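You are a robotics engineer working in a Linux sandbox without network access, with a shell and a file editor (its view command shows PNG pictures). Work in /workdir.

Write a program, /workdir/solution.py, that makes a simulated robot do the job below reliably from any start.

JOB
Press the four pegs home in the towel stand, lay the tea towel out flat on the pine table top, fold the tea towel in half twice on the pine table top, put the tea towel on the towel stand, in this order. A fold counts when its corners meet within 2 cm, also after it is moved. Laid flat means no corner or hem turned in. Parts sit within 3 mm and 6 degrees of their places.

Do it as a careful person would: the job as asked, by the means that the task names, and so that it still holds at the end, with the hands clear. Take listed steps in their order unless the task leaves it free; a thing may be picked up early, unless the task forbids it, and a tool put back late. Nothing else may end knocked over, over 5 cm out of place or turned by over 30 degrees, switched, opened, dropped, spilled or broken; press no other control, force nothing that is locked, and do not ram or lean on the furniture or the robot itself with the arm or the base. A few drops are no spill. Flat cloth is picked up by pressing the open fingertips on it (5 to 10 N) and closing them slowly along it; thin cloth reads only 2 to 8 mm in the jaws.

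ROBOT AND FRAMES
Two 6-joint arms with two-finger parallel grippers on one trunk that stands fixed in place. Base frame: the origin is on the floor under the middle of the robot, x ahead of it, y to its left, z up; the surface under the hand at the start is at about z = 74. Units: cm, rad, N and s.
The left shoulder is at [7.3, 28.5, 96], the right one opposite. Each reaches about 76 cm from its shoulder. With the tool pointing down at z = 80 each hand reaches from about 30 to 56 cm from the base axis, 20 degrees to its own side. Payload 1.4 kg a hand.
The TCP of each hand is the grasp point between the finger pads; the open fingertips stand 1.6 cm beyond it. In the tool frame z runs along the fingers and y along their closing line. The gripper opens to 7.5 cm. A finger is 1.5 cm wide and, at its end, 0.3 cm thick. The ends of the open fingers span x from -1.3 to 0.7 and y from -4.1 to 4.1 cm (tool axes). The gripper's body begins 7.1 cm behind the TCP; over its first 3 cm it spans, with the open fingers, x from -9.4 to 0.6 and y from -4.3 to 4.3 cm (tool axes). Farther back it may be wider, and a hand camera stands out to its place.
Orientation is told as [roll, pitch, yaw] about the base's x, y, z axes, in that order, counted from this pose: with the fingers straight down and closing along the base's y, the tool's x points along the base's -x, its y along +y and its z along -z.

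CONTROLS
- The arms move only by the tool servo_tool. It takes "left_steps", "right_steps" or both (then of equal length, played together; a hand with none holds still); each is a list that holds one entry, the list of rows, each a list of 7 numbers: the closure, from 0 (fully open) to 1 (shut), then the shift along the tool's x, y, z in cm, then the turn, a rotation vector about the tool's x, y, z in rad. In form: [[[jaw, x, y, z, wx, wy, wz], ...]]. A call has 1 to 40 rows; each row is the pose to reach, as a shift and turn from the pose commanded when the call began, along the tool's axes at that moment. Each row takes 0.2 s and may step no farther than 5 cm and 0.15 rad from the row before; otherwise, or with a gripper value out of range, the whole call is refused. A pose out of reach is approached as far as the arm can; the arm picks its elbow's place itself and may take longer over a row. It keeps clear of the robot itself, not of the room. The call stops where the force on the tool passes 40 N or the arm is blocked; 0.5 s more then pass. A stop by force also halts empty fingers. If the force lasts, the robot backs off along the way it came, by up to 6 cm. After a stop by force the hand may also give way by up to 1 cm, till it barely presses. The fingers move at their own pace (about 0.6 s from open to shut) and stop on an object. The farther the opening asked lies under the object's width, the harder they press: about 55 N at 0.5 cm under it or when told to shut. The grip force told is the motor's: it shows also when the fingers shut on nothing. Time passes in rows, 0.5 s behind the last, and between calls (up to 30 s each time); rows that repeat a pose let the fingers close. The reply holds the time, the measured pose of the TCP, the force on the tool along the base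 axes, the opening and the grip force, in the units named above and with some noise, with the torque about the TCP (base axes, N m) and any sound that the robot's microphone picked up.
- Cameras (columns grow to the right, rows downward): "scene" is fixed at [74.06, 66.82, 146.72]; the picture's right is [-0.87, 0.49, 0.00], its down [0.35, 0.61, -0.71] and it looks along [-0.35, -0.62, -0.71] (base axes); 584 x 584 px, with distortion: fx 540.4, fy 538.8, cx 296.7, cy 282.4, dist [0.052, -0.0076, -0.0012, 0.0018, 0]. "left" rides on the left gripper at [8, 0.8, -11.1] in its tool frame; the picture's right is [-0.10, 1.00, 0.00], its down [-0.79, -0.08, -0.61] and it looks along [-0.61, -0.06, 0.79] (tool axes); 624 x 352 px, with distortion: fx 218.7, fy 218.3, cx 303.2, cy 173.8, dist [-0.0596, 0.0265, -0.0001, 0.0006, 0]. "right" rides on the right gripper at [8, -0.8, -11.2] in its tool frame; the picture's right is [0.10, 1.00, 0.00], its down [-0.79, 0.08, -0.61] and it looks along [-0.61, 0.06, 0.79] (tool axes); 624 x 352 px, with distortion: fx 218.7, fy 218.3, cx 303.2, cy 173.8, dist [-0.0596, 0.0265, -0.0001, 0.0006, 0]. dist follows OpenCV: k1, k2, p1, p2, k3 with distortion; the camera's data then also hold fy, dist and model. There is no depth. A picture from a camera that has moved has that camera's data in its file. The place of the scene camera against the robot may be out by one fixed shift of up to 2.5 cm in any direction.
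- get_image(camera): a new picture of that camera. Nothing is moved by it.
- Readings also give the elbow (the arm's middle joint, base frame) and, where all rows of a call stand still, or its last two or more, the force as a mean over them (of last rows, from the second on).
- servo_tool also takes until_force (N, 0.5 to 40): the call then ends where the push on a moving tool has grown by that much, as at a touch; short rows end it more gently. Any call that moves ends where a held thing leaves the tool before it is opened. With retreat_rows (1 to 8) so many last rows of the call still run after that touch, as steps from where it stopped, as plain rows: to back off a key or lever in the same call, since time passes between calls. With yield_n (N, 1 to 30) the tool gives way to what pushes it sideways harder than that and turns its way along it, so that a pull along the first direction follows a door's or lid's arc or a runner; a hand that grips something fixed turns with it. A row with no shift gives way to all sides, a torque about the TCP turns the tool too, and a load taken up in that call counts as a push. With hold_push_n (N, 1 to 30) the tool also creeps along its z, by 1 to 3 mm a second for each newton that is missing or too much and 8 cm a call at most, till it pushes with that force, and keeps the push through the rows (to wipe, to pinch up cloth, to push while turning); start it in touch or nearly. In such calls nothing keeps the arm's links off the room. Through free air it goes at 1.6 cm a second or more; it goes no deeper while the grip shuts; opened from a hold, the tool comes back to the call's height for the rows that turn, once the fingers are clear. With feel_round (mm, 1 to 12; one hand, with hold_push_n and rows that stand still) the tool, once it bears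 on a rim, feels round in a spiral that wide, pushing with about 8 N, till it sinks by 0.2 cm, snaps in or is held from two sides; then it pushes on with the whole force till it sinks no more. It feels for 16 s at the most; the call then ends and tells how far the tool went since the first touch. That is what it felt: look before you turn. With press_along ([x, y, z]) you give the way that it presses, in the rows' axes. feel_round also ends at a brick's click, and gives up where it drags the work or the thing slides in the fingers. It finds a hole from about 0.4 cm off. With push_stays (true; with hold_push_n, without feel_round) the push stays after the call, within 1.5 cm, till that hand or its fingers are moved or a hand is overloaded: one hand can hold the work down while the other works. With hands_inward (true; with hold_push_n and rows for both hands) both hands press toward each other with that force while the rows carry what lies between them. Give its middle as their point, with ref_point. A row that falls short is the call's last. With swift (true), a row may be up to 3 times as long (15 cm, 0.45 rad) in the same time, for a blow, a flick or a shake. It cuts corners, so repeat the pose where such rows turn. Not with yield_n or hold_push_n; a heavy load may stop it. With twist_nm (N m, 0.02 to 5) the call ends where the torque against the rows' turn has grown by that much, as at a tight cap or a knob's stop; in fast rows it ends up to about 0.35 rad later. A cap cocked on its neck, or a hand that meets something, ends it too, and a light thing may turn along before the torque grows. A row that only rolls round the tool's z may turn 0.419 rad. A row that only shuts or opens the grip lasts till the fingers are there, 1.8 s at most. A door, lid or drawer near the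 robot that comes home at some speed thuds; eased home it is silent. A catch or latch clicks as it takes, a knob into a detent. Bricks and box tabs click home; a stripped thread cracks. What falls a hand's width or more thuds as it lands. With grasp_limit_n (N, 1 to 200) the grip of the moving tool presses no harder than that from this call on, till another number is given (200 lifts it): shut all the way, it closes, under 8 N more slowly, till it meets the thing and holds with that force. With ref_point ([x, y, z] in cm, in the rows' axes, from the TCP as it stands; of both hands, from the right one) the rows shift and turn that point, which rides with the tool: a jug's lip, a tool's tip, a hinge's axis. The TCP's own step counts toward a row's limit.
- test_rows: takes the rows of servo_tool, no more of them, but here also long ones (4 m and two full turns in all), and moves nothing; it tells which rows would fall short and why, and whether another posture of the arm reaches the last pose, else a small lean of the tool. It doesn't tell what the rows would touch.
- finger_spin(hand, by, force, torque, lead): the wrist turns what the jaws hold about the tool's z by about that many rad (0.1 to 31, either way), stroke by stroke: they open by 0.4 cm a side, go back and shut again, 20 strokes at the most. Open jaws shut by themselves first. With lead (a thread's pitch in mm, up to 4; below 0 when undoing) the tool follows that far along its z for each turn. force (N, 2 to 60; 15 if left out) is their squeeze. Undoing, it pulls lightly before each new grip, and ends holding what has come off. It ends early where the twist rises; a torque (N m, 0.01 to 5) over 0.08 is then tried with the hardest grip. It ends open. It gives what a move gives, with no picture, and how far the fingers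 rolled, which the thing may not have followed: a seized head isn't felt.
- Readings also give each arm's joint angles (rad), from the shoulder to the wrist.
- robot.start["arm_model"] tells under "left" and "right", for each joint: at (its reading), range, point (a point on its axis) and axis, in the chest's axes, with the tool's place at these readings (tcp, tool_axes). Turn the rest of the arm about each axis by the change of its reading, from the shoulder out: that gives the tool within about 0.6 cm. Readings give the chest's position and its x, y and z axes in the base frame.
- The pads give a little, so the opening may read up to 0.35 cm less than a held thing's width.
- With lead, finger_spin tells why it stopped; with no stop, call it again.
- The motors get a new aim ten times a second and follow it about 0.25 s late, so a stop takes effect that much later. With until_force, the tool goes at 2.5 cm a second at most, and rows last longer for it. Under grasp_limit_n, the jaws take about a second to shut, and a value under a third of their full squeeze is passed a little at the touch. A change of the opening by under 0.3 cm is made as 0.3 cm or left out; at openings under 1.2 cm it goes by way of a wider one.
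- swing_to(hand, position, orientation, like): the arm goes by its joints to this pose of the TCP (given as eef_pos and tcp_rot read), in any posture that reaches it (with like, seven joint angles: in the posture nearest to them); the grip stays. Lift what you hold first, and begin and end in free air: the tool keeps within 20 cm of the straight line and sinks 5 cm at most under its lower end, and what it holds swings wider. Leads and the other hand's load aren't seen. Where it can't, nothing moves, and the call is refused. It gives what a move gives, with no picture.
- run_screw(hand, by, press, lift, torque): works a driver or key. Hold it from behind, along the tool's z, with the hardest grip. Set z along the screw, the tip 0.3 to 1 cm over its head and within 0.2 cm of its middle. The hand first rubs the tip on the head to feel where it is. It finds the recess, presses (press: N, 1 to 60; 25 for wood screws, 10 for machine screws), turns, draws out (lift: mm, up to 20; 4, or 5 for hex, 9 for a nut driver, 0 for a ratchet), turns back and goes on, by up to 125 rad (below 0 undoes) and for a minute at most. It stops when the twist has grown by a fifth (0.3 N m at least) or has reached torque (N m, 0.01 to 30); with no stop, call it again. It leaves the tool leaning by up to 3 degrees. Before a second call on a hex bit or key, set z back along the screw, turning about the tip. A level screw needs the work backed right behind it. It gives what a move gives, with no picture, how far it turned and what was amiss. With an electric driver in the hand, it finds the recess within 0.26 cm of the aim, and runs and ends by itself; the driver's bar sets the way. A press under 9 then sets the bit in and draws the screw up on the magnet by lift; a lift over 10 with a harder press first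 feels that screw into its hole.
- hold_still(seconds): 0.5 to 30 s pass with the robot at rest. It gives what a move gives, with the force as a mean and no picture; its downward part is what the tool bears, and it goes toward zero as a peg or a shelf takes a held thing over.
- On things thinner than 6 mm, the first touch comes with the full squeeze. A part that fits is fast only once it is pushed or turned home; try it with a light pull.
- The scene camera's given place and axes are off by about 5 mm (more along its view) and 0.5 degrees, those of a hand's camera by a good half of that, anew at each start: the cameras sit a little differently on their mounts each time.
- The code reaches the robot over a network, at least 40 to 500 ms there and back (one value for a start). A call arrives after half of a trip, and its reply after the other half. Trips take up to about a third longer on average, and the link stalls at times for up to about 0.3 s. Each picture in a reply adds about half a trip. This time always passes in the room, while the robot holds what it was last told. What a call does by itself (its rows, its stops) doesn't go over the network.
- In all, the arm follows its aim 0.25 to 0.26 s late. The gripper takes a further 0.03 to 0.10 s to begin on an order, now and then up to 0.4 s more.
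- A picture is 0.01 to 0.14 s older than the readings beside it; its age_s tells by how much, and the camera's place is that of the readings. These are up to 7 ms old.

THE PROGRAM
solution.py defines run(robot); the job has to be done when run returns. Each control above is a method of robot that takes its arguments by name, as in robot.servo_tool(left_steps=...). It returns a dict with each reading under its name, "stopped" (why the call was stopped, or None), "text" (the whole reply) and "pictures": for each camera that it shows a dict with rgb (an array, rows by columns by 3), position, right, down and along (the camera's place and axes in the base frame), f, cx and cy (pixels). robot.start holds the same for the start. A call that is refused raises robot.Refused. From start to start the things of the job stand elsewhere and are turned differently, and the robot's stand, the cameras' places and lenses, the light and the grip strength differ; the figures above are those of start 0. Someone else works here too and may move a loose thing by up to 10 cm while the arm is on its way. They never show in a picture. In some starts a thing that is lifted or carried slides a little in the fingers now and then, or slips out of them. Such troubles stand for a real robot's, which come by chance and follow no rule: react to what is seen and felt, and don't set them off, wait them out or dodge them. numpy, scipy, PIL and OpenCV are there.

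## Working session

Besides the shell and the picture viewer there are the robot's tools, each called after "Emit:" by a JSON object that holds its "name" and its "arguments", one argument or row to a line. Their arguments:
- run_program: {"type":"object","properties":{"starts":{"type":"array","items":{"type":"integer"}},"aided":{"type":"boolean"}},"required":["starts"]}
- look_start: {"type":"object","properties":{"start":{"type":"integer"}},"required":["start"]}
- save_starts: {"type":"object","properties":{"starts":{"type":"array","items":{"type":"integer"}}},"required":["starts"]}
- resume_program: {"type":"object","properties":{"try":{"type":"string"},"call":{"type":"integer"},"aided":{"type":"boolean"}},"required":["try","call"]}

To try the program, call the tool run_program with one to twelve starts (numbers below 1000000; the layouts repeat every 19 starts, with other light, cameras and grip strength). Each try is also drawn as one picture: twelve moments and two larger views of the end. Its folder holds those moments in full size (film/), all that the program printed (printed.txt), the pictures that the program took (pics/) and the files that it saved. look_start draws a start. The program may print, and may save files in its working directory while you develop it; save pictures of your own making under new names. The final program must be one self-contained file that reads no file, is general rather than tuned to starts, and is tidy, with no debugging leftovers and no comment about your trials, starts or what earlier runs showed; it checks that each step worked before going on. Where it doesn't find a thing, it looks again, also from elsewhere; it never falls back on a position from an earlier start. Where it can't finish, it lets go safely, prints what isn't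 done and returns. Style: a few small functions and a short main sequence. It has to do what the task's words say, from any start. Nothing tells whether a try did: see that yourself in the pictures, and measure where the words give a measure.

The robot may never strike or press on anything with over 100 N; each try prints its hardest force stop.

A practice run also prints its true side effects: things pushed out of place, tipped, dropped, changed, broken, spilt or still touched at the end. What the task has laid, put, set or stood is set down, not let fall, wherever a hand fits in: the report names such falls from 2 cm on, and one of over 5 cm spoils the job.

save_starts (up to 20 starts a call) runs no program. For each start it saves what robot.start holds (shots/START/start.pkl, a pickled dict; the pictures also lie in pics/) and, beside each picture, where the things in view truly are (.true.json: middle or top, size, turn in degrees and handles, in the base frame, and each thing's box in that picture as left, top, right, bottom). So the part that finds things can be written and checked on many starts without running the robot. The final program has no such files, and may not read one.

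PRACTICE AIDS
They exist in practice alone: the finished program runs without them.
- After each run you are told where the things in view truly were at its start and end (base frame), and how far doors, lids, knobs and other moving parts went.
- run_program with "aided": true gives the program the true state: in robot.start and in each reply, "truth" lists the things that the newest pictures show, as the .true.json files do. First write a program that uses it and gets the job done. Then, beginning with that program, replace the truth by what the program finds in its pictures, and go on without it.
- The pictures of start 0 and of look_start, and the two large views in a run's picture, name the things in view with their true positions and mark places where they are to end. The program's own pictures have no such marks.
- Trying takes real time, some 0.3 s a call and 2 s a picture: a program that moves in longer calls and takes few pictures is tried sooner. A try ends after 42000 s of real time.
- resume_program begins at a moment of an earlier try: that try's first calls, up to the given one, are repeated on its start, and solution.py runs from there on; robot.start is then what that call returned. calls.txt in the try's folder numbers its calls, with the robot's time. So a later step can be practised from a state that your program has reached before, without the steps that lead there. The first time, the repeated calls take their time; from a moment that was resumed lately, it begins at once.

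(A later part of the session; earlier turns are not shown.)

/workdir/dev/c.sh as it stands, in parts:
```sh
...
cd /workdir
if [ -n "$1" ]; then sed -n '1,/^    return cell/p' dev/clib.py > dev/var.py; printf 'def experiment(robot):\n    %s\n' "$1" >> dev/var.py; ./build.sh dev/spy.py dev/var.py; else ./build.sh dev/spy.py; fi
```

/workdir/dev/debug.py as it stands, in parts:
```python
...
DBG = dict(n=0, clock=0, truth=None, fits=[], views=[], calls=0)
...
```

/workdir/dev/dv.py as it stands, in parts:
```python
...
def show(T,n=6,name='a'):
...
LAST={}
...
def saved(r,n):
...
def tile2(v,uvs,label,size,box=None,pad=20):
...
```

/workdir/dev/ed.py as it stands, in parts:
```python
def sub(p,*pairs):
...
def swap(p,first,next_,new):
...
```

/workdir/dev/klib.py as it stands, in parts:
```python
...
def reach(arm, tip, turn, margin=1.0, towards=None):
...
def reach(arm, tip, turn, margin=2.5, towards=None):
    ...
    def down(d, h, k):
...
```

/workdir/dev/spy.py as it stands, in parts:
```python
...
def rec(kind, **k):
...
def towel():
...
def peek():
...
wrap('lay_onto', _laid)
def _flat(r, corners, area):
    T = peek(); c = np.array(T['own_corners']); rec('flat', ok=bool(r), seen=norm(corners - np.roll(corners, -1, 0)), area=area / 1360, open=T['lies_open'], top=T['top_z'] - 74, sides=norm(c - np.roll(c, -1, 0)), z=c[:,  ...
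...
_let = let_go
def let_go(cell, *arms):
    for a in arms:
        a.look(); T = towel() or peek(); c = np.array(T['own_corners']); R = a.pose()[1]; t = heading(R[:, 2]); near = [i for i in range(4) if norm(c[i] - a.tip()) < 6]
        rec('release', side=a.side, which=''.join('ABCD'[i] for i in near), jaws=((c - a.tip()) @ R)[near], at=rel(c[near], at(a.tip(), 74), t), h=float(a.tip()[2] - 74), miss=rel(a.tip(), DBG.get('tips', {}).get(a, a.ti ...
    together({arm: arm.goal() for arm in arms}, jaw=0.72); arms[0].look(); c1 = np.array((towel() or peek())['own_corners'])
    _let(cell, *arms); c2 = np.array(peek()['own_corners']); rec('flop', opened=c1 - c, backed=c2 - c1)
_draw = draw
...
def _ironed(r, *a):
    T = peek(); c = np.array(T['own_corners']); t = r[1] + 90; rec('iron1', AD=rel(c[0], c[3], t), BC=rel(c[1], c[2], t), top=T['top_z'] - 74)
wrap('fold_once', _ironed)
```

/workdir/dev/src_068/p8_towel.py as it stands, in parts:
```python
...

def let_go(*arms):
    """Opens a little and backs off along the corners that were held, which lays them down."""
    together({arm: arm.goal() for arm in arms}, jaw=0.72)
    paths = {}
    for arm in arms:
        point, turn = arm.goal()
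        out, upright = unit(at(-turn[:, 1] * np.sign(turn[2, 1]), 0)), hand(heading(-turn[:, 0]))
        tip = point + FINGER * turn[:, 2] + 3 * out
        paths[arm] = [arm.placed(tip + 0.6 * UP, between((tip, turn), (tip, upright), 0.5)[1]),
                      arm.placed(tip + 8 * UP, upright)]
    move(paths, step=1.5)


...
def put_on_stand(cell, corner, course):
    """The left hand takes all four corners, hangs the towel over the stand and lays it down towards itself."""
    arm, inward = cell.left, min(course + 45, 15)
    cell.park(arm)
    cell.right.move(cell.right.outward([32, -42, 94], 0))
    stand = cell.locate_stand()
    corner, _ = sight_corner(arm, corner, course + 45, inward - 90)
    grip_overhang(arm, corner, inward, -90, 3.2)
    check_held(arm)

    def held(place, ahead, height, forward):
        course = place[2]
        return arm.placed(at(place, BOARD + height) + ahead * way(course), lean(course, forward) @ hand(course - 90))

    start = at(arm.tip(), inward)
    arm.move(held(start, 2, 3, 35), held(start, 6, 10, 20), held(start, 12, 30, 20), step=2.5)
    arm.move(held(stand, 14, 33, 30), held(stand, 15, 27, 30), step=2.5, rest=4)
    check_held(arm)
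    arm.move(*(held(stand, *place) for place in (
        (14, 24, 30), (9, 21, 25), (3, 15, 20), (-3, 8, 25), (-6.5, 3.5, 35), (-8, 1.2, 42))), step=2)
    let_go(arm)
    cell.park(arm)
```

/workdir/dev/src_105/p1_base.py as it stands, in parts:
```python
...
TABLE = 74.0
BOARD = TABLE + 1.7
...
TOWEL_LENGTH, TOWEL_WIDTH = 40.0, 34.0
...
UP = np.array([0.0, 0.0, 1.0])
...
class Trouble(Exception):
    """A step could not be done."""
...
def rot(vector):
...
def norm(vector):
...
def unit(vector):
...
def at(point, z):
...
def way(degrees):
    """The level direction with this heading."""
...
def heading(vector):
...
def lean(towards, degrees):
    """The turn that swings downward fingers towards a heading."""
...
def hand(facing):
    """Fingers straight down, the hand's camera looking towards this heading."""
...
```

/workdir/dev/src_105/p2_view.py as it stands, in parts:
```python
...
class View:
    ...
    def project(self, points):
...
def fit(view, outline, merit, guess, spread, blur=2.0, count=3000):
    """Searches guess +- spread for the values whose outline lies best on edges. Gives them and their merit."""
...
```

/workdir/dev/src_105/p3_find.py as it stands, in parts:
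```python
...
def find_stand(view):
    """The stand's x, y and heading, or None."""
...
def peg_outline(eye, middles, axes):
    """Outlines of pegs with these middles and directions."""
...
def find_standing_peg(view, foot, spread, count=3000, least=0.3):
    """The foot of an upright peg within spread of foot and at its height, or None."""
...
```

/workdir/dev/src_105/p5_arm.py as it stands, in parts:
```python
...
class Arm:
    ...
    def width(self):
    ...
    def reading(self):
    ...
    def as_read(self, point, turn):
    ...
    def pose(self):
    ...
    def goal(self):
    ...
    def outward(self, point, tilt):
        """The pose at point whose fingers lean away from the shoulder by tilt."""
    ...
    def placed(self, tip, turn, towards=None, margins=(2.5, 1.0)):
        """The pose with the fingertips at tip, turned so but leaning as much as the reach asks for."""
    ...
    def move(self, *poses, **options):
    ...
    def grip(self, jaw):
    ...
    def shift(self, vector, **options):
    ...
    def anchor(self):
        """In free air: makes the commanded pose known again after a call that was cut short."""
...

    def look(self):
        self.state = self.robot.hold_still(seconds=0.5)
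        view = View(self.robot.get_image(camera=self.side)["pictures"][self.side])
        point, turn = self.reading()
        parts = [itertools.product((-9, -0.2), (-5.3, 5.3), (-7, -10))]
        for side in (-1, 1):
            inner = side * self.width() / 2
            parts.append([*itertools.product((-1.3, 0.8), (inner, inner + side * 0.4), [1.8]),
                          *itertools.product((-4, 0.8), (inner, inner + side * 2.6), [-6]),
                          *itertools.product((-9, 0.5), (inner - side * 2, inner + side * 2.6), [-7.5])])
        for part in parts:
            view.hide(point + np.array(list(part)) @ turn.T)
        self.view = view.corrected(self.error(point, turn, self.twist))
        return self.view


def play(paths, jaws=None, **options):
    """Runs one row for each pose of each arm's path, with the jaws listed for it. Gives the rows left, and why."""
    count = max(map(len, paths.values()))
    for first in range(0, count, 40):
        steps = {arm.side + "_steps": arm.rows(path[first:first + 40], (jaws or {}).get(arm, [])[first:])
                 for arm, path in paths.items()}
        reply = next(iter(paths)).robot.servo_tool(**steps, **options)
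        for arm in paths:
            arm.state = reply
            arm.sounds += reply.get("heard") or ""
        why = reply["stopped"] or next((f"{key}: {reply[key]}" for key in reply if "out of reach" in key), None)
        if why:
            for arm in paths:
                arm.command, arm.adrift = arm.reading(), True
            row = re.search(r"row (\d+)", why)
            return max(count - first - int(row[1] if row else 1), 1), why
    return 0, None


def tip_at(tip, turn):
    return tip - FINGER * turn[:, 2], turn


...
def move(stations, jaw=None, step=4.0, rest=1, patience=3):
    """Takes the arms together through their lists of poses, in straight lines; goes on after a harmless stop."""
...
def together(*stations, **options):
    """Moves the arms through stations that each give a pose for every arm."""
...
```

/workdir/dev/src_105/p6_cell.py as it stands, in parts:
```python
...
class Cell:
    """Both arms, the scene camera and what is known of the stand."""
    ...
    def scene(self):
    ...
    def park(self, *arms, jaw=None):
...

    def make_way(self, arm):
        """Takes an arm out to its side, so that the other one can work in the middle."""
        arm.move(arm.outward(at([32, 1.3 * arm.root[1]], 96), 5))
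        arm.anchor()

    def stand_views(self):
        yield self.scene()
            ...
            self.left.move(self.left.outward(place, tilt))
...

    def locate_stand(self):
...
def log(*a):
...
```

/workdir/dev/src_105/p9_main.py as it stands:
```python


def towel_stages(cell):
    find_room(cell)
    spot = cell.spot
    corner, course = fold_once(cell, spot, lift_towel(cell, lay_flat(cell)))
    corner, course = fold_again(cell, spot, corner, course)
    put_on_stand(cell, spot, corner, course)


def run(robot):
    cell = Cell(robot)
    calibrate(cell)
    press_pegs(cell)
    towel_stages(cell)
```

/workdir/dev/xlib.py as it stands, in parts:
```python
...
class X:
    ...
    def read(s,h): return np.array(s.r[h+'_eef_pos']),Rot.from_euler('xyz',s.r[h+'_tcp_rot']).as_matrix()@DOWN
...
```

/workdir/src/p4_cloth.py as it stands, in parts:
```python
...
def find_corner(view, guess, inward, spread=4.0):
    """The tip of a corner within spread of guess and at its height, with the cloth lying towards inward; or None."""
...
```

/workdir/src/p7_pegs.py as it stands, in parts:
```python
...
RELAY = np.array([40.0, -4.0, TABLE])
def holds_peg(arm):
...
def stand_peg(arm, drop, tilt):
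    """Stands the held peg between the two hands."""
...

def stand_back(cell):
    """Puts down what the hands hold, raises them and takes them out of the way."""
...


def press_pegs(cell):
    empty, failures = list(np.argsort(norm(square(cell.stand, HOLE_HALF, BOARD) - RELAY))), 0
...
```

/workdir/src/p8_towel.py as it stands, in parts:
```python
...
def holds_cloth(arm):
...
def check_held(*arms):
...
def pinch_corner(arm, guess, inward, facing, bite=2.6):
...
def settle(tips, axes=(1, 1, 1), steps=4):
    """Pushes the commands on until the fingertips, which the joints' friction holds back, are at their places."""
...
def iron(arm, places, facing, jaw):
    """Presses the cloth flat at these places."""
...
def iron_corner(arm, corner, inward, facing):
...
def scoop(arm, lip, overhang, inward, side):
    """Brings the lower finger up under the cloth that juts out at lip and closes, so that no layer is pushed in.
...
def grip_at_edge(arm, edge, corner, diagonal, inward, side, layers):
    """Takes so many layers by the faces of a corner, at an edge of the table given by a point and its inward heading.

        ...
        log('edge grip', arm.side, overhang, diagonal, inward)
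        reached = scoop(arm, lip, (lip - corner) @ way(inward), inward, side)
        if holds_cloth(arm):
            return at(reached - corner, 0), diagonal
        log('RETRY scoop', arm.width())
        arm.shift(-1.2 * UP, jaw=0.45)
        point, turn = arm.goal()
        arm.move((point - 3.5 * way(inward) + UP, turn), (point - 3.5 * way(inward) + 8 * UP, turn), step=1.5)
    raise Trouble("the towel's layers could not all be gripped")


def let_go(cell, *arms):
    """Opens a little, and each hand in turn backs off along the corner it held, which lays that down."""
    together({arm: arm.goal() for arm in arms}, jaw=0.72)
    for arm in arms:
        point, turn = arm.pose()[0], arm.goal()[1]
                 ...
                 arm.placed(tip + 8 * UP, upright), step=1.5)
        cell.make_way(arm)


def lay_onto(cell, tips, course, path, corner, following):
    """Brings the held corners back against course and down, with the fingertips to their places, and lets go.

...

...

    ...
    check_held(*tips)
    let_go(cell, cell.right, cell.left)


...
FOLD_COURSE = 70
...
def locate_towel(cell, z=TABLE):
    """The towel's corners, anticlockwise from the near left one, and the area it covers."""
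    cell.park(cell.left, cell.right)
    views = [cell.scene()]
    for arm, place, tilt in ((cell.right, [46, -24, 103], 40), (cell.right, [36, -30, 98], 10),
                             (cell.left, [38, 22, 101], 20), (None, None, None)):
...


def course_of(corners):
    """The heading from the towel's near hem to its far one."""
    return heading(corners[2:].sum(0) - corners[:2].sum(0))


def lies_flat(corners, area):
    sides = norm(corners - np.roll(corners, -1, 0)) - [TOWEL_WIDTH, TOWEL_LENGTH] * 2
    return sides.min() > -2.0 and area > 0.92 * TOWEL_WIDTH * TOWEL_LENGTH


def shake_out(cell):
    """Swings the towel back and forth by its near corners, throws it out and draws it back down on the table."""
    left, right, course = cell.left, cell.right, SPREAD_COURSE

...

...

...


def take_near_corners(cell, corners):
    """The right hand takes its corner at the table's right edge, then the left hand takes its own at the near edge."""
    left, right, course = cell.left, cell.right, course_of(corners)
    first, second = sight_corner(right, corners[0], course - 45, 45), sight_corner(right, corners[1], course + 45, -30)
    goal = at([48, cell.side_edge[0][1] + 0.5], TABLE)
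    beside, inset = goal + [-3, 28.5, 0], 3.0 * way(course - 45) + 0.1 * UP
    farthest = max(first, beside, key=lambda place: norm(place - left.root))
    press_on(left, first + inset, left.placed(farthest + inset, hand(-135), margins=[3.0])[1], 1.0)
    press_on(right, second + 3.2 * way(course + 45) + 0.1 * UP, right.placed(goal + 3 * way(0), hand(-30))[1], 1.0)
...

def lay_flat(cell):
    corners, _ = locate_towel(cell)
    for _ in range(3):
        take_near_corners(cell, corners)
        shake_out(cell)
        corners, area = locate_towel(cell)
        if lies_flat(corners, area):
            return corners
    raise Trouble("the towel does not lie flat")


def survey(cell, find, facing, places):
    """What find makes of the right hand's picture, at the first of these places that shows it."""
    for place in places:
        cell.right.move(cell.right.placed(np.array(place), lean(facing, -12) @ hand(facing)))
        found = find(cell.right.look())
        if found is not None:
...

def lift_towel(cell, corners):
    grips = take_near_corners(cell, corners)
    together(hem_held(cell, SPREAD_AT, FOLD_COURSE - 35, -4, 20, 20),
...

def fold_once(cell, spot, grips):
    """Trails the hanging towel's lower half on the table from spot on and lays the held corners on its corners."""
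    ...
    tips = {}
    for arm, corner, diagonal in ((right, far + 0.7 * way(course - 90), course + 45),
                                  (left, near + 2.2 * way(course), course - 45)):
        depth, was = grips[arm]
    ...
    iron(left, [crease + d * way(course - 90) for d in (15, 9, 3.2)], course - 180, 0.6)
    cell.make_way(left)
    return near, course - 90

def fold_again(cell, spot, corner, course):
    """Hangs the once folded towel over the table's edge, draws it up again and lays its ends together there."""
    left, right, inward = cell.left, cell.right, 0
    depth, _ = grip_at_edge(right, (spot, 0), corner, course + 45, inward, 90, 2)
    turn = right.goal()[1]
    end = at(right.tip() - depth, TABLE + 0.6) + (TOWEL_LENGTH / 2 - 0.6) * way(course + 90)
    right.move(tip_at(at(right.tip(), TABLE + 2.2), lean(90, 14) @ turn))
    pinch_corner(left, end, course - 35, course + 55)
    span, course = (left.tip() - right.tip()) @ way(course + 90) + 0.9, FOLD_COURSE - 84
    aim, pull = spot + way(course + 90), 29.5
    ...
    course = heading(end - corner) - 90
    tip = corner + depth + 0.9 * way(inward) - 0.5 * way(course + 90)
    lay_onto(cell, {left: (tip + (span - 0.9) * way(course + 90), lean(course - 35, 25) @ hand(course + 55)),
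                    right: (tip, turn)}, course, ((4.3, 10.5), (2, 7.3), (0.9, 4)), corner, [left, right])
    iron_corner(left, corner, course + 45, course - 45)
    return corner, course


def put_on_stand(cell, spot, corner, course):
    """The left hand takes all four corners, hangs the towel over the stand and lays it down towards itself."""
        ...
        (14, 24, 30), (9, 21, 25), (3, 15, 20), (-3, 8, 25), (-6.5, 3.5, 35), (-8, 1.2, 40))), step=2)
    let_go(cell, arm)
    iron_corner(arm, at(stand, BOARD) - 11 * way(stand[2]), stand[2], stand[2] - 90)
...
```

```bash
cd /workdir; python3 dev/su.py 108; grep -n -B3 -A6 "out of reach" runs/108_start124/log.txt | cut -c1-260 | tail -40
```

```text
119 w0.20 z[-2.2] w0.20 z[-1.6] F32.8/39.3 w0.16 z[-1.9] w0.18 z[-1.6] AD[0.7 0.2 0.2] BC[0.2 0.7 0.9] w0.25 z[-2.1 -1.6] f2 1.6 [[0.8 -0.2 0.4] [0.4 -0.5 -0.1] [-0.4 0.5 0.1] [1.0 -0.2 0.3]] i1.6 w0.40 z[-1.9 -1.5 -2.0 -1.5] i1.5 END 1.5 [0.1 2.6]
120 
121 w0.18 z[-1.5] w0.25 z[-2.2] notF33.6/37.7 w0.16 z[-1.1] w0.23 z[-1.8] notF33.5/37.5 w0.14 z[-1.1] w0.23 z[-2.1] F33.6/38.0 w0.14 z[-1.4] w0.22 z[-1.9] AD[0.2 0.2 0.8] BC[0.5 0.8 0.7] w0.25 z[-2.7 -1.9] f2 1.2 [[0.1 -1.0 0.4] [0.2 0.1 -0.1] [-0.2 -0.1 0.1] [0.2 -0.2 0.4]] i1.1 w0.40 z[-3.2 -1.7 -2.4 -2.5] i1.4 END 1.4 [-0.1 1.0]
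122 w0.17 z[-2.2] w0.20 z[-1.4] F33.6/38.3 w0.17 z[-1.8] w0.20 z[-1.7] AD[0.5 -0.0 0.8] BC[0.3 0.4 0.4] w0.26 z[-1.9 -1.6] f2 1.4 [[0.7 -0.2 0.8] [0.1 -0.0 -0.1] [-0.1 0.0 0.1] [0.4 1.1 0.2]] i1.3 w0.46 z[-3.5 0.0 -1.1 -2.8] i1.6 END 1.6 [-0.6 2.0]
123 w0.18 z[-2.5] w0.23 z[-1.4] notF33.7/37.6 w0.13 z[-1.4] w0.23 z[-1.6] notF33.6/37.9 w0.16 z[-2.0] w0.18 z[-1.2] F33.9/38.4 w0.16 z[-2.2] w0.20 z[-1.4] AD[1.4 -0.5 0.5] BC[0.7 0.1 0.6] w0.26 z[-1.6 -1.5] f2 1.6 [[0.8 0.8 1.0] [-0.0 -0.1 -0.1] [0.0 0.1 0.1] [0.3 0.6 0.3]] i1.5 w0.46 z[-2.0 -1.7 -2.1 -1.9] i1.1 END 1.1 [0.4 0.1]
124 w0.20 z[-2.2] w0.16 z[-1.5] notF32.7/39.5 w0.20 z[-1.4] w0.20 z[-1.9] F33.2/39.2 w0.16 z[-1.0] w0.16 z[-1.8] AD[-2.0 -2.2 1.0] BC[1.4 -1.1 0.7] w0.24 z[-1.1 -2.0] f2 6.7 [[3.7 -3.8 0.0] [-0.6 1.3 0.0] [0.6 -1.3 0.0] [1.0 -1.0 0.3]] i6.7 w0.24 z[-1.0 0.9 -1.5 -1.6] i21.7 END 21.7 [6.1 2.6]
125 w0.17 z[-2.3] w0.19 z[-2.0] F33.5/39.3 w0.17 z[-1.9] w0.17 z[-1.5] AD[0.1 -0.4 0.5] BC[1.2 0.1 1.8] w0.24 z[-2.0 -1.5] f2 2.0 [[0.6 -0.7 0.6] [0.3 0.7 0.1] [-0.3 -0.7 -0.1] [0.7 -1.2 0.3]] i2.0 w0.31 z[-1.8 1.1 -1.8 -1.6] AD[0.4 0.1 0.2] BC[11.0 -22.4 -0.4] END 25.0 [3.8 0.9]
126 w0.19 z[-2.3] w0.19 z[-1.8] F33.1/39.1 w0.19 z[-1.4] w0.19 z[-1.7] AD[0.2 -0.0 0.3] BC[0.8 0.2 0.6] w0.27 z[-2.5 -2.1] f2 1.2 [[-0.2 0.2 0.6] [0.1 -0.1 -0.1] [-0.1 0.1 0.1] [-0.3 0.9 0.2]] i1.4 w0.41 z[-2.9 -1.7 -2.1 -2.3] i1.5 END 1.5 [0.4 2.0]
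127 w0.15 z[-1.8] w0.18 z[-1.0] F33.5/39.4 w0.18 z[-1.3] w0.18 z[-1.8] AD[0.2 0.2 0.4] BC[0.8 0.8 0.6] w0.26 z[-2.7 -1.9] f2 1.2 [[-0.3 0.2 0.5] [0.6 0.0 -0.1] [-0.6 -0.0 0.1] [0.3 0.2 0.2]] i1.2 w0.37 z[-2.3 -0.5 -2.1 -1.5] i1.4 END 1.4 [2.0 0.4]
128 w0.17 z[-2.0] w0.23 z[-1.5] notF33.5/37.8 w0.17 z[-1.4] w0.23 z[-1.9] notF33.7/37.8 w0.12 z[-1.2] w0.20 z[-1.7] notF33.8/38.2
130 w0.18 z[-1.5] w0.23 z[-1.4] F33.5/39.2 w0.18 z[-1.2] w0.18 z[-1.5] AD[0.2 -0.6 0.2] BC[1.7 -0.3 0.6] w0.26 z[-2.0 -2.2] f2 1.2 [[0.6 0.1 0.7] [0.1 0.6 -0.1] [-0.1 -0.6 0.1] [-0.0 0.6 0.2]] i1.2 w0.39 z[-2.4 -1.3 -2.5 -2.3] i1.2 END 1.2 [0.0 1.4]
131 w0.17 z[-1.9] w0.23 z[-1.8] notF33.5/37.6 w0.14 z[-1.6] w0.17 z[-1.6] notF33.5/38.2 w0.14 z[-1.3] w0.20 z[-1.6] notF33.5/38.4
57- 767.4 c495 p127 edge grip left 2.14 -21.02 0
58- 791.0 c512 p129   width [0.16, 0.16] [0.16, 0.12] 54.4 55.6
59- 810.8 c521 p132 close look True -1.15 -0.29
60: 824.7 c532 p134   !! left hand out of reach, approached as far as the arm can row 1 (row 1: the arm can't take that pose from this posture; short by 0.0 cm and 0.07 rad)
61- 889.7 c568 p142 edge grip right 1.82 25.73 0
62- 929.0 c593 p146   width [0.72, 0.24] [0.16, 0.24] 52.2 54.7
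63- 931.0 c596 p148 span 15.03
64- 955.2 c606 p151 close look True -0.41 0.49
65-1034.0 c661 p167 edge grip left 1.67 24.56 15
```

```bash
cd /workdir; cp -r src src_108; cat > /tmp/e1.py <<'EOF'
exec(open('dev/ed.py').read())
swap('src/p5_arm.py','        why = reply["stopped"] or next(','def tip_at','''        why = reply["stopped"] or " ".join(f"{key}: {reply[key]}" for key in reply if "out of reach" in key)
        if why:
            row = re.search(r"row (\\d+)", why)
            done = first + int(row[1] if row else 1)
            for arm, path in paths.items():
                short = re.search(arm.side + r" hand out of reach.*?short by ([\\d.]+)", why)
                cut_short = reply["stopped"] or short and float(short[1]) > 0.3
                arm.command, arm.adrift = arm.reading() if cut_short else arm.as_read(*path[:done][-1]), True
            return max(count - done, 1), why
    return 0, None


''')
sub('src/p5_arm.py',('''    def look(self):
''','''    def make_way(self):
        """Goes out to its side, so that the other arm can work in the middle."""
        self.move(self.outward(at([32, 1.3 * self.root[1]], 96), 5))
        self.anchor()

    def look(self):
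'''))
swap('src/p6_cell.py','    def make_way','    def stand_views','')
s=open('src/p8_towel.py').read()
s=s.replace('cell.make_way(arm)','arm.make_way()').replace('cell.make_way(left)','left.make_way()').replace('let_go(cell, cell.right, cell.left)','let_go(cell.right, cell.left)').replace('let_go(cell, arm)','let_go(arm)')
open('src/p8_towel.py','w').write(s)
sub('src/p8_towel.py',
('''def let_go(cell, *arms):
    """Opens a little, and each hand in turn backs off along the corner it held, which lays that down."""
    together({arm: arm.goal() for arm in arms}, jaw=0.72)
''','''def eased(arm):
    """The commanded pose less the pull on the cloth, by which the hand would spring away on opening."""
    point, turn = arm.goal()
    lag = at(point - arm.pose()[0], 0)
    log('lag', arm.side, lag)
    return point - max(norm(lag) - 0.8, 0) * unit(lag), turn


def let_go(*arms):
    """Opens a little, and each hand in turn backs off along the corner it held, which lays that down."""
    together({arm: eased(arm) for arm in arms})
    together({arm: arm.goal() for arm in arms}, jaw=0.72)
'''),
('''        reached = scoop(arm, lip, (lip - corner) @ way(inward), inward, side)
        if holds_cloth(arm):
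            return at(reached - corner, 0), diagonal
        log('RETRY scoop', arm.width())
        arm.shift(-1.2 * UP, jaw=0.45)
        point, turn = arm.goal()
        arm.move((point - 3.5 * way(inward) + UP, turn), (point - 3.5 * way(inward) + 8 * UP, turn), step=1.5)
''','''        depth = at(scoop(arm, lip, (lip - corner) @ way(inward), inward, side) - corner, 0)
        left_behind = None if layers == 1 else find_corner(arm.look(), corner + way(diagonal), diagonal, 2.8)
        if not holds_cloth(arm):
            log('RETRY scoop', arm.width())
            arm.shift(-1.2 * UP, jaw=0.45)
            point, turn = arm.goal()
            arm.move((point - 3.5 * way(inward) + UP, turn), (point - 3.5 * way(inward) + 8 * UP, turn), step=1.5)
        elif left_behind is not None:
            log('RETRY left behind', left_behind - corner)
            corner, tip = left_behind, at(left_behind + depth + 0.7 * way(inward), TABLE + 1.8)
            arm.move(tip_at(tip + UP, arm.goal()[1]), step=1.5)
            settle({arm: tip}, steps=5)
            let_go(arm)
            iron_corner(arm, corner, diagonal, inward + side)
        else:
            return depth, diagonal
'''),
('''    beside, inset = goal + [-3, 28.5, 0], 3.0 * way(course - 45) + 0.1 * UP
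''','''    beside, inset = goal + [-3, 28.5, 0], 3.7 * way(course - 61) + 0.1 * UP
'''),
('hand(-135), margins=[3.0]','hand(-55), margins=[3.0]'),
('''def lies_flat(corners, area):''','''def lies_flat(corners, area, slack):'''),
('sides.min() > -2.0','sides.min() > -slack'),
('''    for _ in range(3):
        take_near_corners(cell, corners)''','''    for slack in (2.0, 2.6, 3.0):
        take_near_corners(cell, corners)'''),
('if lies_flat(corners, area):','if lies_flat(corners, area, slack):'),
('''((right, far + 0.7 * way(course - 90), course + 45),
                                  (left, near + 2.2 * way(course), course - 45))''','''((right, far + 0.7 * way(course - 90) - 0.35 * way(course), course + 45),
                                  (left, near + 2.0 * way(course), course - 45))'''),
)
sub('dev/spy.py',('def let_go(cell, *arms):','def let_go(*arms):'),('''    together({arm: arm.goal() for arm in arms}, jaw=0.72); arms[0].look(); c1 = np.array((towel() or peek())['own_corners'])
    _let(cell, *arms); c2 = np.array(peek()['own_corners']); rec('flop', opened=c1 - c, backed=c2 - c1)''','''    _let(*arms); c2 = np.array(peek()['own_corners']); rec('flop', moved=c2 - c)'''),('def _flat(r, corners, area):','def _flat(r, corners, area, slack):'))
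EOF
python3 /tmp/e1.py; cat dev/ck.py; python3 dev/dj.py 108_start125 face,corner,slide,iron2,fold2 150; grep -n "edge grip" runs/108_start125/log.txt runs/106_start96/log.txt runs/106_start98/log.txt
```

```text
exec(open('/workdir/dev/dv.py').read())
for run in sys.argv[1:]:
  for f in sorted(glob.glob(f'/workdir/runs/{run}_start*/data.jsonl')):
    D=[json.loads(l) for l in open(f)]; r=f.split('/')[-2]; s=r[:3]+'_'+r[9:]; seen=set()
    for d in D:
        if d['kind'] in ('iron1','fold2','end') and d['kind'] not in seen:
            seen.add(d['kind']); v=saved(r,d['n']); z={'iron1':74.3,'fold2':74.6,'end':76.3}[d['kind']]
            if 'scene' not in v.name: continue
            F=find_towel([v],z)
            if F is None: s+=' | None'; continue
            c,a=F; sd=np.sort(norm(c-np.roll(c,-1,0)))
            s+=' | %.2f %s'%(a/1360,sd.round(0).astype(int))
            if d['kind']=='end':
                S=[t for t in v.truth if t['name']=='towel stand' and 'centre' in t][0]; q=(c-S['centre'])@np.array([way(S['yaw']),way(S['yaw']+90)]).T
                s+=' ext %.1f mid %.1f w %.1f'%(abs(q).max(),norm(q.mean(0)),d['worst'])
    if '|' in s: print(s)
125 face n151 c598 side right w 0.24 jaws [[0.4 0.2 -2.0] [0.2 0.3 -1.5]] at [[-1.8 -0.6 0.4] [-2.1 -0.5 -0.2]] lean 28
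125 corner n152 c602 which K inward -56 found [37.3 9.8] true [[-0.2 -0.0 1.1]]
125 corner n156 c616 which BC inward 31 found [29.9 -8.4] true [[1.5 1.3 0.1] [0.1 0.5 0.1]]
125 corner n157 c618 which K inward -59 found [35.7 11.2] true [[-0.1 -0.2 0.1]]
125 corner n158 c621 which ABCD inward 28 found [28.8 -7.2] true [[2.8 -2.6 5.9] [1.3 0.5 0.1] [-0.1 -0.2 0.0] [3.1 -2.5 5.3]]
125 fold2 n163 c641 miss [[0.6 -0.7 0.6] [0.3 0.7 0.1] [-0.3 -0.7 -0.1] [0.7 -1.2 0.3]] worst 2.0 S [28.2 -5.8 0.1] course -16.5 rim [[42.7 -13.7] [50.0 6.0] [35.1 11.5] [27.8 -6.4]]
125 corner n165 c645 which ABCD inward 28 found [28.3 -7.4] true [[0.7 0.5 0.6] [1.4 1.7 0.1] [0.0 1.1 0.0] [0.4 -0.0 0.4]]
125 iron2 n166 c653 at [[0.6 -0.7 0.5] [1.4 0.6 0.1] [0.0 0.0 0.0] [0.3 -1.1 0.4]] w0 2.0 w1 2.0 top 2.8
125 corner n168 c657 which ABCD inward 28 found [28.0 -7.2] true [[0.7 0.5 0.5] [1.6 1.8 0.1] [0.2 1.2 0.0] [0.5 0.1 0.4]]
125 slide n170 c664 asked [[-0.5 -0.0]] went [[-0.8 -0.1 0.0] [-0.9 -0.1 -0.1] [-0.9 -0.1 -0.1] [-0.9 -0.1 0.0]] tray [36.3 -28.7]
125 corner n171 c668 which ABCD inward 28 found [26.9 -6.8] true [[0.6 0.4 0.5] [1.6 1.6 -0.2] [0.2 1.1 -0.4] [0.5 -0.1 0.3]]
125 slide n173 c674 asked [[0.7 0.0]] went [[1.0 0.1 0.0] [1.0 0.1 0.2] [1.0 0.1 0.3] [0.9 0.1 0.1]] tray [36.3 -28.7]
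125 corner n174 c678 which ABCD inward 28 found [27.7 -6.8] true [[0.7 0.5 0.5] [1.7 1.6 0.1] [0.3 1.1 0.0] [0.5 -0.0 0.4]]
125 face n176 c692 side left w 0.31 jaws [[0.4 0.1 -1.8] [1.6 -3.4 1.1] [1.0 -0.1 -1.8] [-0.2 -0.1 -1.6]] at [[-1.3 0.2 0.5] [-0.7 1.5 0.1] [-1.9 0.7 0.0] [-1.4 -0.4 0.4]] lean 37
125 corner n181 c708 which ACD inward 3 found [41.3 36.1] true [[0.5 -0.1 2.3] [-0.1 0.7 1.8] [0.3 -0.5 2.3]]
runs/108_start125/log.txt:76: 610.2 c367 p96 edge grip right 2.06 53.24 60
runs/108_start125/log.txt:77: 668.1 c406 p106 edge grip left 1.87 -41.58 0
runs/108_start125/log.txt:78: 780.9 c472 p122 edge grip right 1.9 62.05 60
runs/108_start125/log.txt:79: 834.2 c508 p132 edge grip left 1.88 -28.53 0
runs/108_start125/log.txt:81: 967.2 c580 p149 edge grip right 2.1 24.46 0
runs/108_start125/log.txt:84:1116.3 c678 p174 edge grip left 1.84 28.48 15
runs/106_start96/log.txt:50: 352.2 c271 p72 edge grip right 1 1.68 57.35 60
runs/106_start96/log.txt:51: 409.7 c322 p85 edge grip left 2 2.07 -40.24 0
runs/106_start96/log.txt:52: 489.8 c379 p98 edge grip right 1 1.47 60.63 60
runs/106_start96/log.txt:53: 532.9 c416 p108 edge grip left 1 1.85 -28.12 0
runs/106_start96/log.txt:56: 651.4 c495 p123 edge grip right 1 1.78 26.79 0
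runs/106_start96/log.txt:59: 752.2 c576 p145 edge grip left 1 2.44 24.97 15
runs/106_start98/log.txt:53: 358.7 c278 p72 edge grip right 1 1.95 56.18 60
runs/106_start98/log.txt:54: 403.3 c317 p82 edge grip left 1 1.63 -41.98 0
runs/106_start98/log.txt:55: 478.2 c369 p94 edge grip right 1 1.63 60.03 60
runs/106_start98/log.txt:56: 523.2 c409 p104 edge grip left 1 1.95 -28.96 0
runs/106_start98/log.txt:58: 645.3 c491 p119 edge grip right 1 2.23 27.0 0
runs/106_start98/log.txt:62: 755.7 c582 p144 edge grip left 2 2.42 39.66 15
```

```bash
cd /workdir; cat > /tmp/e2.py <<'EOF'
exec(open('dev/ed.py').read())
sub('src/p8_towel.py',
('''    cell.park(cell.left, cell.right)
    views = [cell.scene()]
''','''    views = [cell.scene()]
'''),
('''def course_of(corners):''','''def check_folded(cell, z, share, longest):
    """Makes sure that the towel at height z covers no more than this share of its area. Gives its middle."""
    corners, area = locate_towel(cell, z)
    log('folded', area / 1360, norm(corners - np.roll(corners, -1, 0)))
    if area > share * TOWEL_WIDTH * TOWEL_LENGTH or norm(corners - np.roll(corners, -1, 0)).max() > longest:
        raise Trouble("the towel's layers do not lie on each other")
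    return corners.mean(0)


def course_of(corners):'''),
('''    corners, _ = locate_towel(cell)
    for slack''','''    cell.park(cell.left, cell.right)
    corners, _ = locate_towel(cell)
    for slack'''),
('''        shake_out(cell)
        corners, area''','''        shake_out(cell)
        cell.park(cell.left, cell.right)
        corners, area'''),
)
swap('src/p8_towel.py','def fold_once','def fold_again','''def trail_lower_half(cell):
    """Trails the hanging towel's lower half on the table from the chosen spot on. Gives its two corners."""
    aim, course = cell.spot, FOLD_COURSE
    for _ in range(6):
        held = partial(hem_held, cell, aim + TOWEL_WIDTH / 2 * way(course - 90), course)
        together(held(3, 41, 40), held(-5, 43, 40), step=2.5, rest=3)
        together(held(-5, 41.4, 40), held(5, 37.7, 40), held(12.5, 31.5, 40), held(19, 24.6, 40), held(23.5, 18.2, 35),
                 held(13.7, 11.5, -3, 14), step=2)
        check_held(cell.left, cell.right)
        near = find_corner(cell.left.look(), cell.spot + way(0), FOLD_COURSE - 45, 7)
        if near is None:
            continue
        far, miss = find_corner(cell.right.look(), near + TOWEL_WIDTH * way(FOLD_COURSE - 90), 115, 7), cell.spot - near
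        if far is not None:
            veer = FOLD_COURSE - 90 - heading(far - near)
            if -1.7 < miss[0] < 1.3 and abs(miss[1]) < 1.8 and abs(veer) < 4 and norm(far - near) > TOWEL_WIDTH - 1.5:
                return near, far
            course += 0.7 * veer
        aim = aim + 0.8 * miss
    raise Trouble("the towel's lower half does not come to lie straight")


def begin_first_fold(cell):
    """Lifts the flat towel and trails half of it down again; lays it flat anew if it gets away."""
    for tries_left in (2, 1, 0):
        try:
            return lift_towel(cell), *trail_lower_half(cell)
        except Trouble as trouble:
            log('RETRY fold', trouble)
            if not tries_left:
                raise
            stand_back(cell)
            lay_flat(cell)


def fold_once(cell):
    """Lays the towel's near corners on its far ones and presses the crease."""
    left, right = cell.left, cell.right
    grips, near, far = begin_first_fold(cell)
    course, tips = heading(far - near) + 90, {}
    for arm, corner, diagonal in ((right, far + 0.7 * way(course - 90) - 0.35 * way(course), course + 45),
                                  (left, near + 2.0 * way(course), course - 45)):
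        depth, was = grips[arm]
        tips[arm] = (corner + rot(np.radians(diagonal - was) * UP) @ depth + 0.3 * way(diagonal),
                     lean(diagonal, 31) @ hand(diagonal - 92))
    lay_onto(cell, tips, course, ((7, 7), (3.4, 3.8), (1.4, 2)), far, [right])
    crease = near + (TOWEL_LENGTH / 2 - 1.7) * way(course) + 0.2 * UP
    iron(left, [crease + d * way(course - 90) for d in (15, 9, 3.2)], course - 180, 0.6)
    left.make_way()
    check_folded(cell, TABLE + 0.3, 0.58, TOWEL_WIDTH + 4)
    cell.open_corner = near, course - 45


''')
swap('src/p8_towel.py','def lay_flat','def survey','''def lay_flat(cell):
    """Shakes the towel out by two corners until it lies flat."""
    for slack in (2.0, 2.6, 3.0, 3.0):
        try:
            take_near_corners(cell)
            shake_out(cell)
            cell.park(cell.left, cell.right)
            if lies_flat(*locate_towel(cell), slack):
                return
        except Trouble as trouble:
            log('RETRY flat', trouble)
            stand_back(cell)
    raise Trouble("the towel does not come to lie flat")


''')
sub('src/p8_towel.py',
('''def take_near_corners(cell, corners):''','''def take_near_corners(cell):'''),
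('''    left, right, course = cell.left, cell.right, course_of(corners)
''','''    left, right, corners = cell.left, cell.right, locate_towel(cell)[0]
    course = heading(corners[2:].sum(0) - corners[:2].sum(0))
'''),
('''def course_of(corners):
    """The heading from the towel's near hem to its far one."""
    return heading(corners[2:].sum(0) - corners[:2].sum(0))


''',''),
('''def lift_towel(cell, corners):
    grips = take_near_corners(cell, corners)''','''def lift_towel(cell):
    grips = take_near_corners(cell)'''),
('def fold_again(cell, spot, corner, course):','def fold_again(cell):'),
('''    left, right, inward = cell.left, cell.right, 0
    depth, _ = grip_at_edge(right, (spot, 0), corner, course + 45, inward, 90, 2)
    turn = right.goal()[1]
    end = at(right.tip() - depth, TABLE + 0.6) + (TOWEL_LENGTH / 2 - 0.6) * way(course + 90)
''','''    left, right, spot, (corner, diagonal) = cell.left, cell.right, cell.spot, cell.open_corner
    depth, _ = grip_at_edge(right, (spot, 0), corner, diagonal, 0, 90, 2)
    turn = right.goal()[1]
    end = at(right.tip() - depth, TABLE + 0.6) + (TOWEL_LENGTH / 2 - 0.6) * way(diagonal + 45)
'''),
('''    pinch_corner(left, end, course - 35, course + 55)
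    span, course = (left.tip() - right.tip()) @ way(course + 90) + 0.9, FOLD_COURSE - 84''','''    pinch_corner(left, end, diagonal - 80, diagonal + 10)
    span, course = (left.tip() - right.tip()) @ way(diagonal + 45) + 0.9, FOLD_COURSE - 84'''),
('0.9 * way(inward) - 0.5 * way(course + 90)','0.9 * way(0) - 0.5 * way(course + 90)'),
('''    iron_corner(left, corner, course + 45, course - 45)
    return corner, course
''','''    iron_corner(left, corner, course + 45, course - 45)
    left.make_way()
    check_folded(cell, TABLE + 0.6, 0.32, TOWEL_LENGTH / 2 + 5)
    cell.open_corner = corner, course + 45
'''),
)
swap('src/p8_towel.py','def put_on_stand',None,'''def put_on_stand(cell):
    """The left hand takes all four corners, hangs the towel over the stand and lays it down towards itself."""
    def held(middle, course, ahead, height, forward):
        return arm.placed(at(middle, BOARD + height) + ahead * way(course), lean(course, forward) @ hand(course - 90))

    arm, (corner, diagonal), stand = cell.left, cell.open_corner, cell.locate_stand()
    grip_at_edge(arm, (cell.spot, 0), corner, diagonal, min(diagonal, 15), -90, 4)
    arm.move(*(held(arm.tip(), min(diagonal, 15), *place) for place in ((2, 3, 35), (6, 10, 20), (12, 30, 20))), step=2.5)
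    seen = find_stand(cell.scene())
    log('stand again', stand, seen)
    stand = stand if seen is None or norm((seen - stand)[:2]) > 12 else seen
    course = np.clip(stand[2], *heading(at(stand, 0) - 8 * way(0) - arm.root) + np.array([-8, 45]))
    middle = at(stand, BOARD) - 1.3 * way(course + 90)
    arm.move(held(middle, course, 14, 33, 30), held(middle, course, 15, 27, 30), step=2.5, rest=4)
    check_held(arm)
    arm.move(*(held(middle, course, *place) for place in (
        (14, 24, 30), (9, 21, 25), (3, 15, 20), (-3, 8, 25), (-6.5, 3.5, 35), (-8, 1.2, 40))), step=2)
    let_go(arm)
    iron_corner(arm, middle - 11 * way(course), course, course - 90)
    arm.make_way()
    if norm((check_folded(cell, BOARD + 0.6, 0.34, TOWEL_LENGTH / 2 + 5) - stand)[:2]) > 6.5:
        raise Trouble("the towel does not lie in the middle of the stand")
''')
swap('src/p7_pegs.py','def stand_back','def press_pegs','')
open('src/p9_main.py','w').write('''

# ---------------------------------------------------------------- the job

def put_towel_down(cell):
    """Trails what the hands hold of the towel down on the table."""
    arms = [arm for arm in (cell.left, cell.right) if holds_cloth(arm)]
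    if arms and norm(arms[0].tip() - arms[-1].tip()) > 24:
        shake_out(cell)
    elif arms:
        middle = np.mean([arm.tip() for arm in arms], axis=0)
        path = ([at(RELAY + 12 * way(0), middle[2]), RELAY + [4, 0, 3]] if middle[2] > TABLE + 8
                else [at(middle, TABLE + 2.5) + 4 * unit(at(RELAY - middle, 0))])
        together(*({arm: arm.placed(arm.tip() - middle + place, arm.goal()[1]) for arm in arms} for place in path), step=2)


def stand_back(cell):
    """Puts down what the hands hold, raises them and takes them out of the way."""
    with contextlib.suppress(Trouble, cell.robot.Refused):
        put_towel_down(cell)
    for arm in (cell.right, cell.left):
        with contextlib.suppress(Trouble, cell.robot.Refused):
            if not holds_peg(arm):
                arm.grip(min(arm.jaw, 0.5))
            point, turn = arm.pose()
            if arm.tip()[2] < TABLE - 0.5:
                point = point - 4 * unit(at(turn[:, 2], 0))
            arm.move((point, turn), (at(point, max(point[2], TABLE + 14)), turn), step=2)
            if holds_peg(arm):
                stand_peg(arm, arm.drop, 5 if arm is cell.right else 20)
            cell.park(arm)


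def run(robot):
    cell = Cell(robot)
    to_do = [("press the four pegs home", [calibrate, press_pegs]),
             ("lay the towel out flat", [find_room, lay_flat]),
             ("fold it in half", [fold_once]),
             ("fold it in half again", [fold_again]),
             ("put it on the stand", [put_on_stand])]
    try:
        while to_do:
            for step in to_do[0][1]:
                step(cell)
            to_do.pop(0)
    except (Trouble, robot.Refused) as trouble:
        log('GAVE UP', trouble)
        stand_back(cell)
        print(f"Stopped because {trouble}. Not done: {'; '.join(name for name, _ in to_do)}.")
''')
sub('dev/spy.py',("t = r[1] + 90; rec('iron1'","t = DBG['cell'].open_corner[1] + 45; rec('iron1'"))
EOF
python3 /tmp/e2.py; dev/c.sh; cat > dev/lp.py <<'EOF'
exec(open('/workdir/dev/dv.py').read())
T=[]
for r,ns in (('088_start0',(30,32)),('090_start1',(54,55)),('103_start72',(29,)),('103_start82',(43,44)),('105_start91',(23,)),('108_start120',(41,42,43))):
    for n in ns:
        v=saved(r,n); P=[t for t in v.truth or [] if t['name']=='pine peg' and 'centre' in t and t['tilt']>60]
        if not P: print(r,n,'no truth'); continue
        p=P[0]; c=np.array(p['centre']); print(r,v.name,c,p.get('yaw'),p['tilt'],v.eye)
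        T.append(tile2(v,[v.project(c[None])],r+' '+v.name,200,(*v.project(c),70)))
show(T,5)
EOF
python3 dev/lp.py
```

```text
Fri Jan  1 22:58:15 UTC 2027
088_start0 030_right [42.1 -2.5 74.9] -49.0 90 [ 32.83 -10.47  95.26]
088_start0 032_left [42.1 -2.5 74.9] -49.0 90 [32.17  6.16 92.36]
090_start1 054_left [38.6 -2.2 74.9] -128.0 90 [35.    3.23 90.8 ]
090_start1 055_right [38.6 -2.2 74.9] -128.0 90 [33.42 -9.88 98.07]
103_start72 029_right [41.  -4.5 74.9] -136.0 90 [ 32.75 -10.63  98.58]
103_start82 043_left [42.8 -5.3 74.9] -117.0 90 [33.89  4.3  88.32]
103_start82 044_right [42.8 -5.3 74.9] -117.0 90 [ 32.84 -10.52  98.23]
105_start91 023_left [40.4 -4.4 74.9] -139.0 90 [ 33.36   4.   100.01]
108_start120 041_left [47.7  9.9 74.9] -7.0 90 [48.32 23.92 92.25]
108_start120 042_left [47.7  9.9 74.9] -7.0 90 [33.17  3.8  99.57]
108_start120 043_right [47.7  9.9 74.9] -7.0 90 [ 33.08 -10.62 100.35]
```

View /workdir/view/a.png

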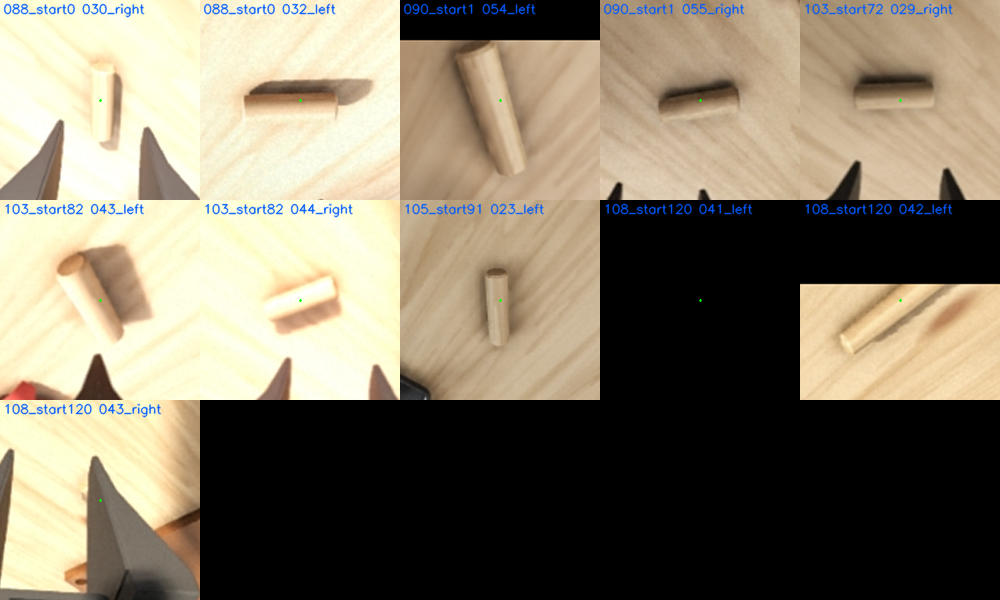

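```bash
cd /workdir; cat > dev/lp.py <<'EOF'
exec(open('/workdir/dev/dv.py').read())
T=[]
def lying(view, middle, spread, count):
    def outline(v): return peg_outline(view.eye, v[:, :3], way(v[:, 3]))
    found, _ = fit(view, outline, peg_edge, [*middle, 0], [spread, spread, 0, 90], count=count)
    return fit(view, outline, peg_edge, found, [0.6, 0.6, 0.4, 8], blur=1.2, count=1000)
for r,ns in (('088_start0',(30,32)),('090_start1',(54,55)),('103_start72',(29,)),('103_start82',(43,44)),('105_start91',(23,)),('108_start120',(41,42,43))):
    for n in ns:
        v=saved(r,n); P=[t for t in v.truth or [] if t['name']=='pine peg' and 'centre' in t and t['tilt']>60]
        p=P[0]; c=np.array(p['centre']); t=time.time()
        f,m=lying(v,at(RELAY,74.9),9,30000); o=LAST['o']; t=time.time()-t
        s=find_standing_peg(v,RELAY,9.0,count=15000,least=0); ms=LAST['m']
        print(r,v.name,c,p.get('yaw'),'lying',f,round(m,2),'standing',s,round(ms,2),round(t,1))
        T.append(tile2(v,[v.project(o)],r+' '+v.name,200,(*v.project(f[:3]),70)))
show(T,6)
EOF
python3 dev/lp.py
```

```text
088_start0 030_right [42.1 -2.5 74.9] -49.0 lying [42.69 -0.99 74.5  42.33] 0.42 standing [40.68 -3.13 74.  ] 0.38 0.6
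088_start0 032_left [42.1 -2.5 74.9] -49.0 lying [41.63 -2.83 74.61 45.25] 0.44 standing [ 30.9  -10.89  74.  ] 0.22 0.5
090_start1 054_left [38.6 -2.2 74.9] -128.0 lying [ 39.13  -3.23  74.5  -38.03] 0.44 standing [37.68 -1.8  74.  ] 0.33 0.5
090_start1 055_right [38.6 -2.2 74.9] -128.0 lying [ 38.69  -2.35  74.5  -37.28] 0.58 standing [40.38 -3.54 74.  ] 0.29 0.5
103_start72 029_right [41.  -4.5 74.9] -136.0 lying [ 40.63  -5.52  74.5  -46.68] 0.54 standing [42.26 -6.88 74.  ] 0.28 0.5
103_start82 043_left [42.8 -5.3 74.9] -117.0 lying [ 43.56  -3.98  75.3  -27.42] 0.37 standing [42.29 -3.3  74.  ] 0.24 0.6
103_start82 044_right [42.8 -5.3 74.9] -117.0 lying [ 43.67  -3.91  74.5  -27.86] 0.42 standing [40.28 -4.68 74.  ] 0.24 0.5
105_start91 023_left [40.4 -4.4 74.9] -139.0 lying [ 40.82  -5.22  74.5  -48.32] 0.57 standing [39.87 -4.06 74.  ] 0.49 0.6
108_start120 041_left [47.7  9.9 74.9] -7.0 lying [49.56  3.73 75.3  -8.65] 0.03 standing None 0.0 0.5
108_start120 042_left [47.7  9.9 74.9] -7.0 lying [ 32.8  -13.16  75.27 -10.09] 0.33 standing [ 31.28 -13.59  74.  ] 0.33 0.5
108_start120 043_right [47.7  9.9 74.9] -7.0 lying [30.96  0.25 74.51 89.46] 0.33 standing [31.38 -2.55 74.  ] 0.19 0.6
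```

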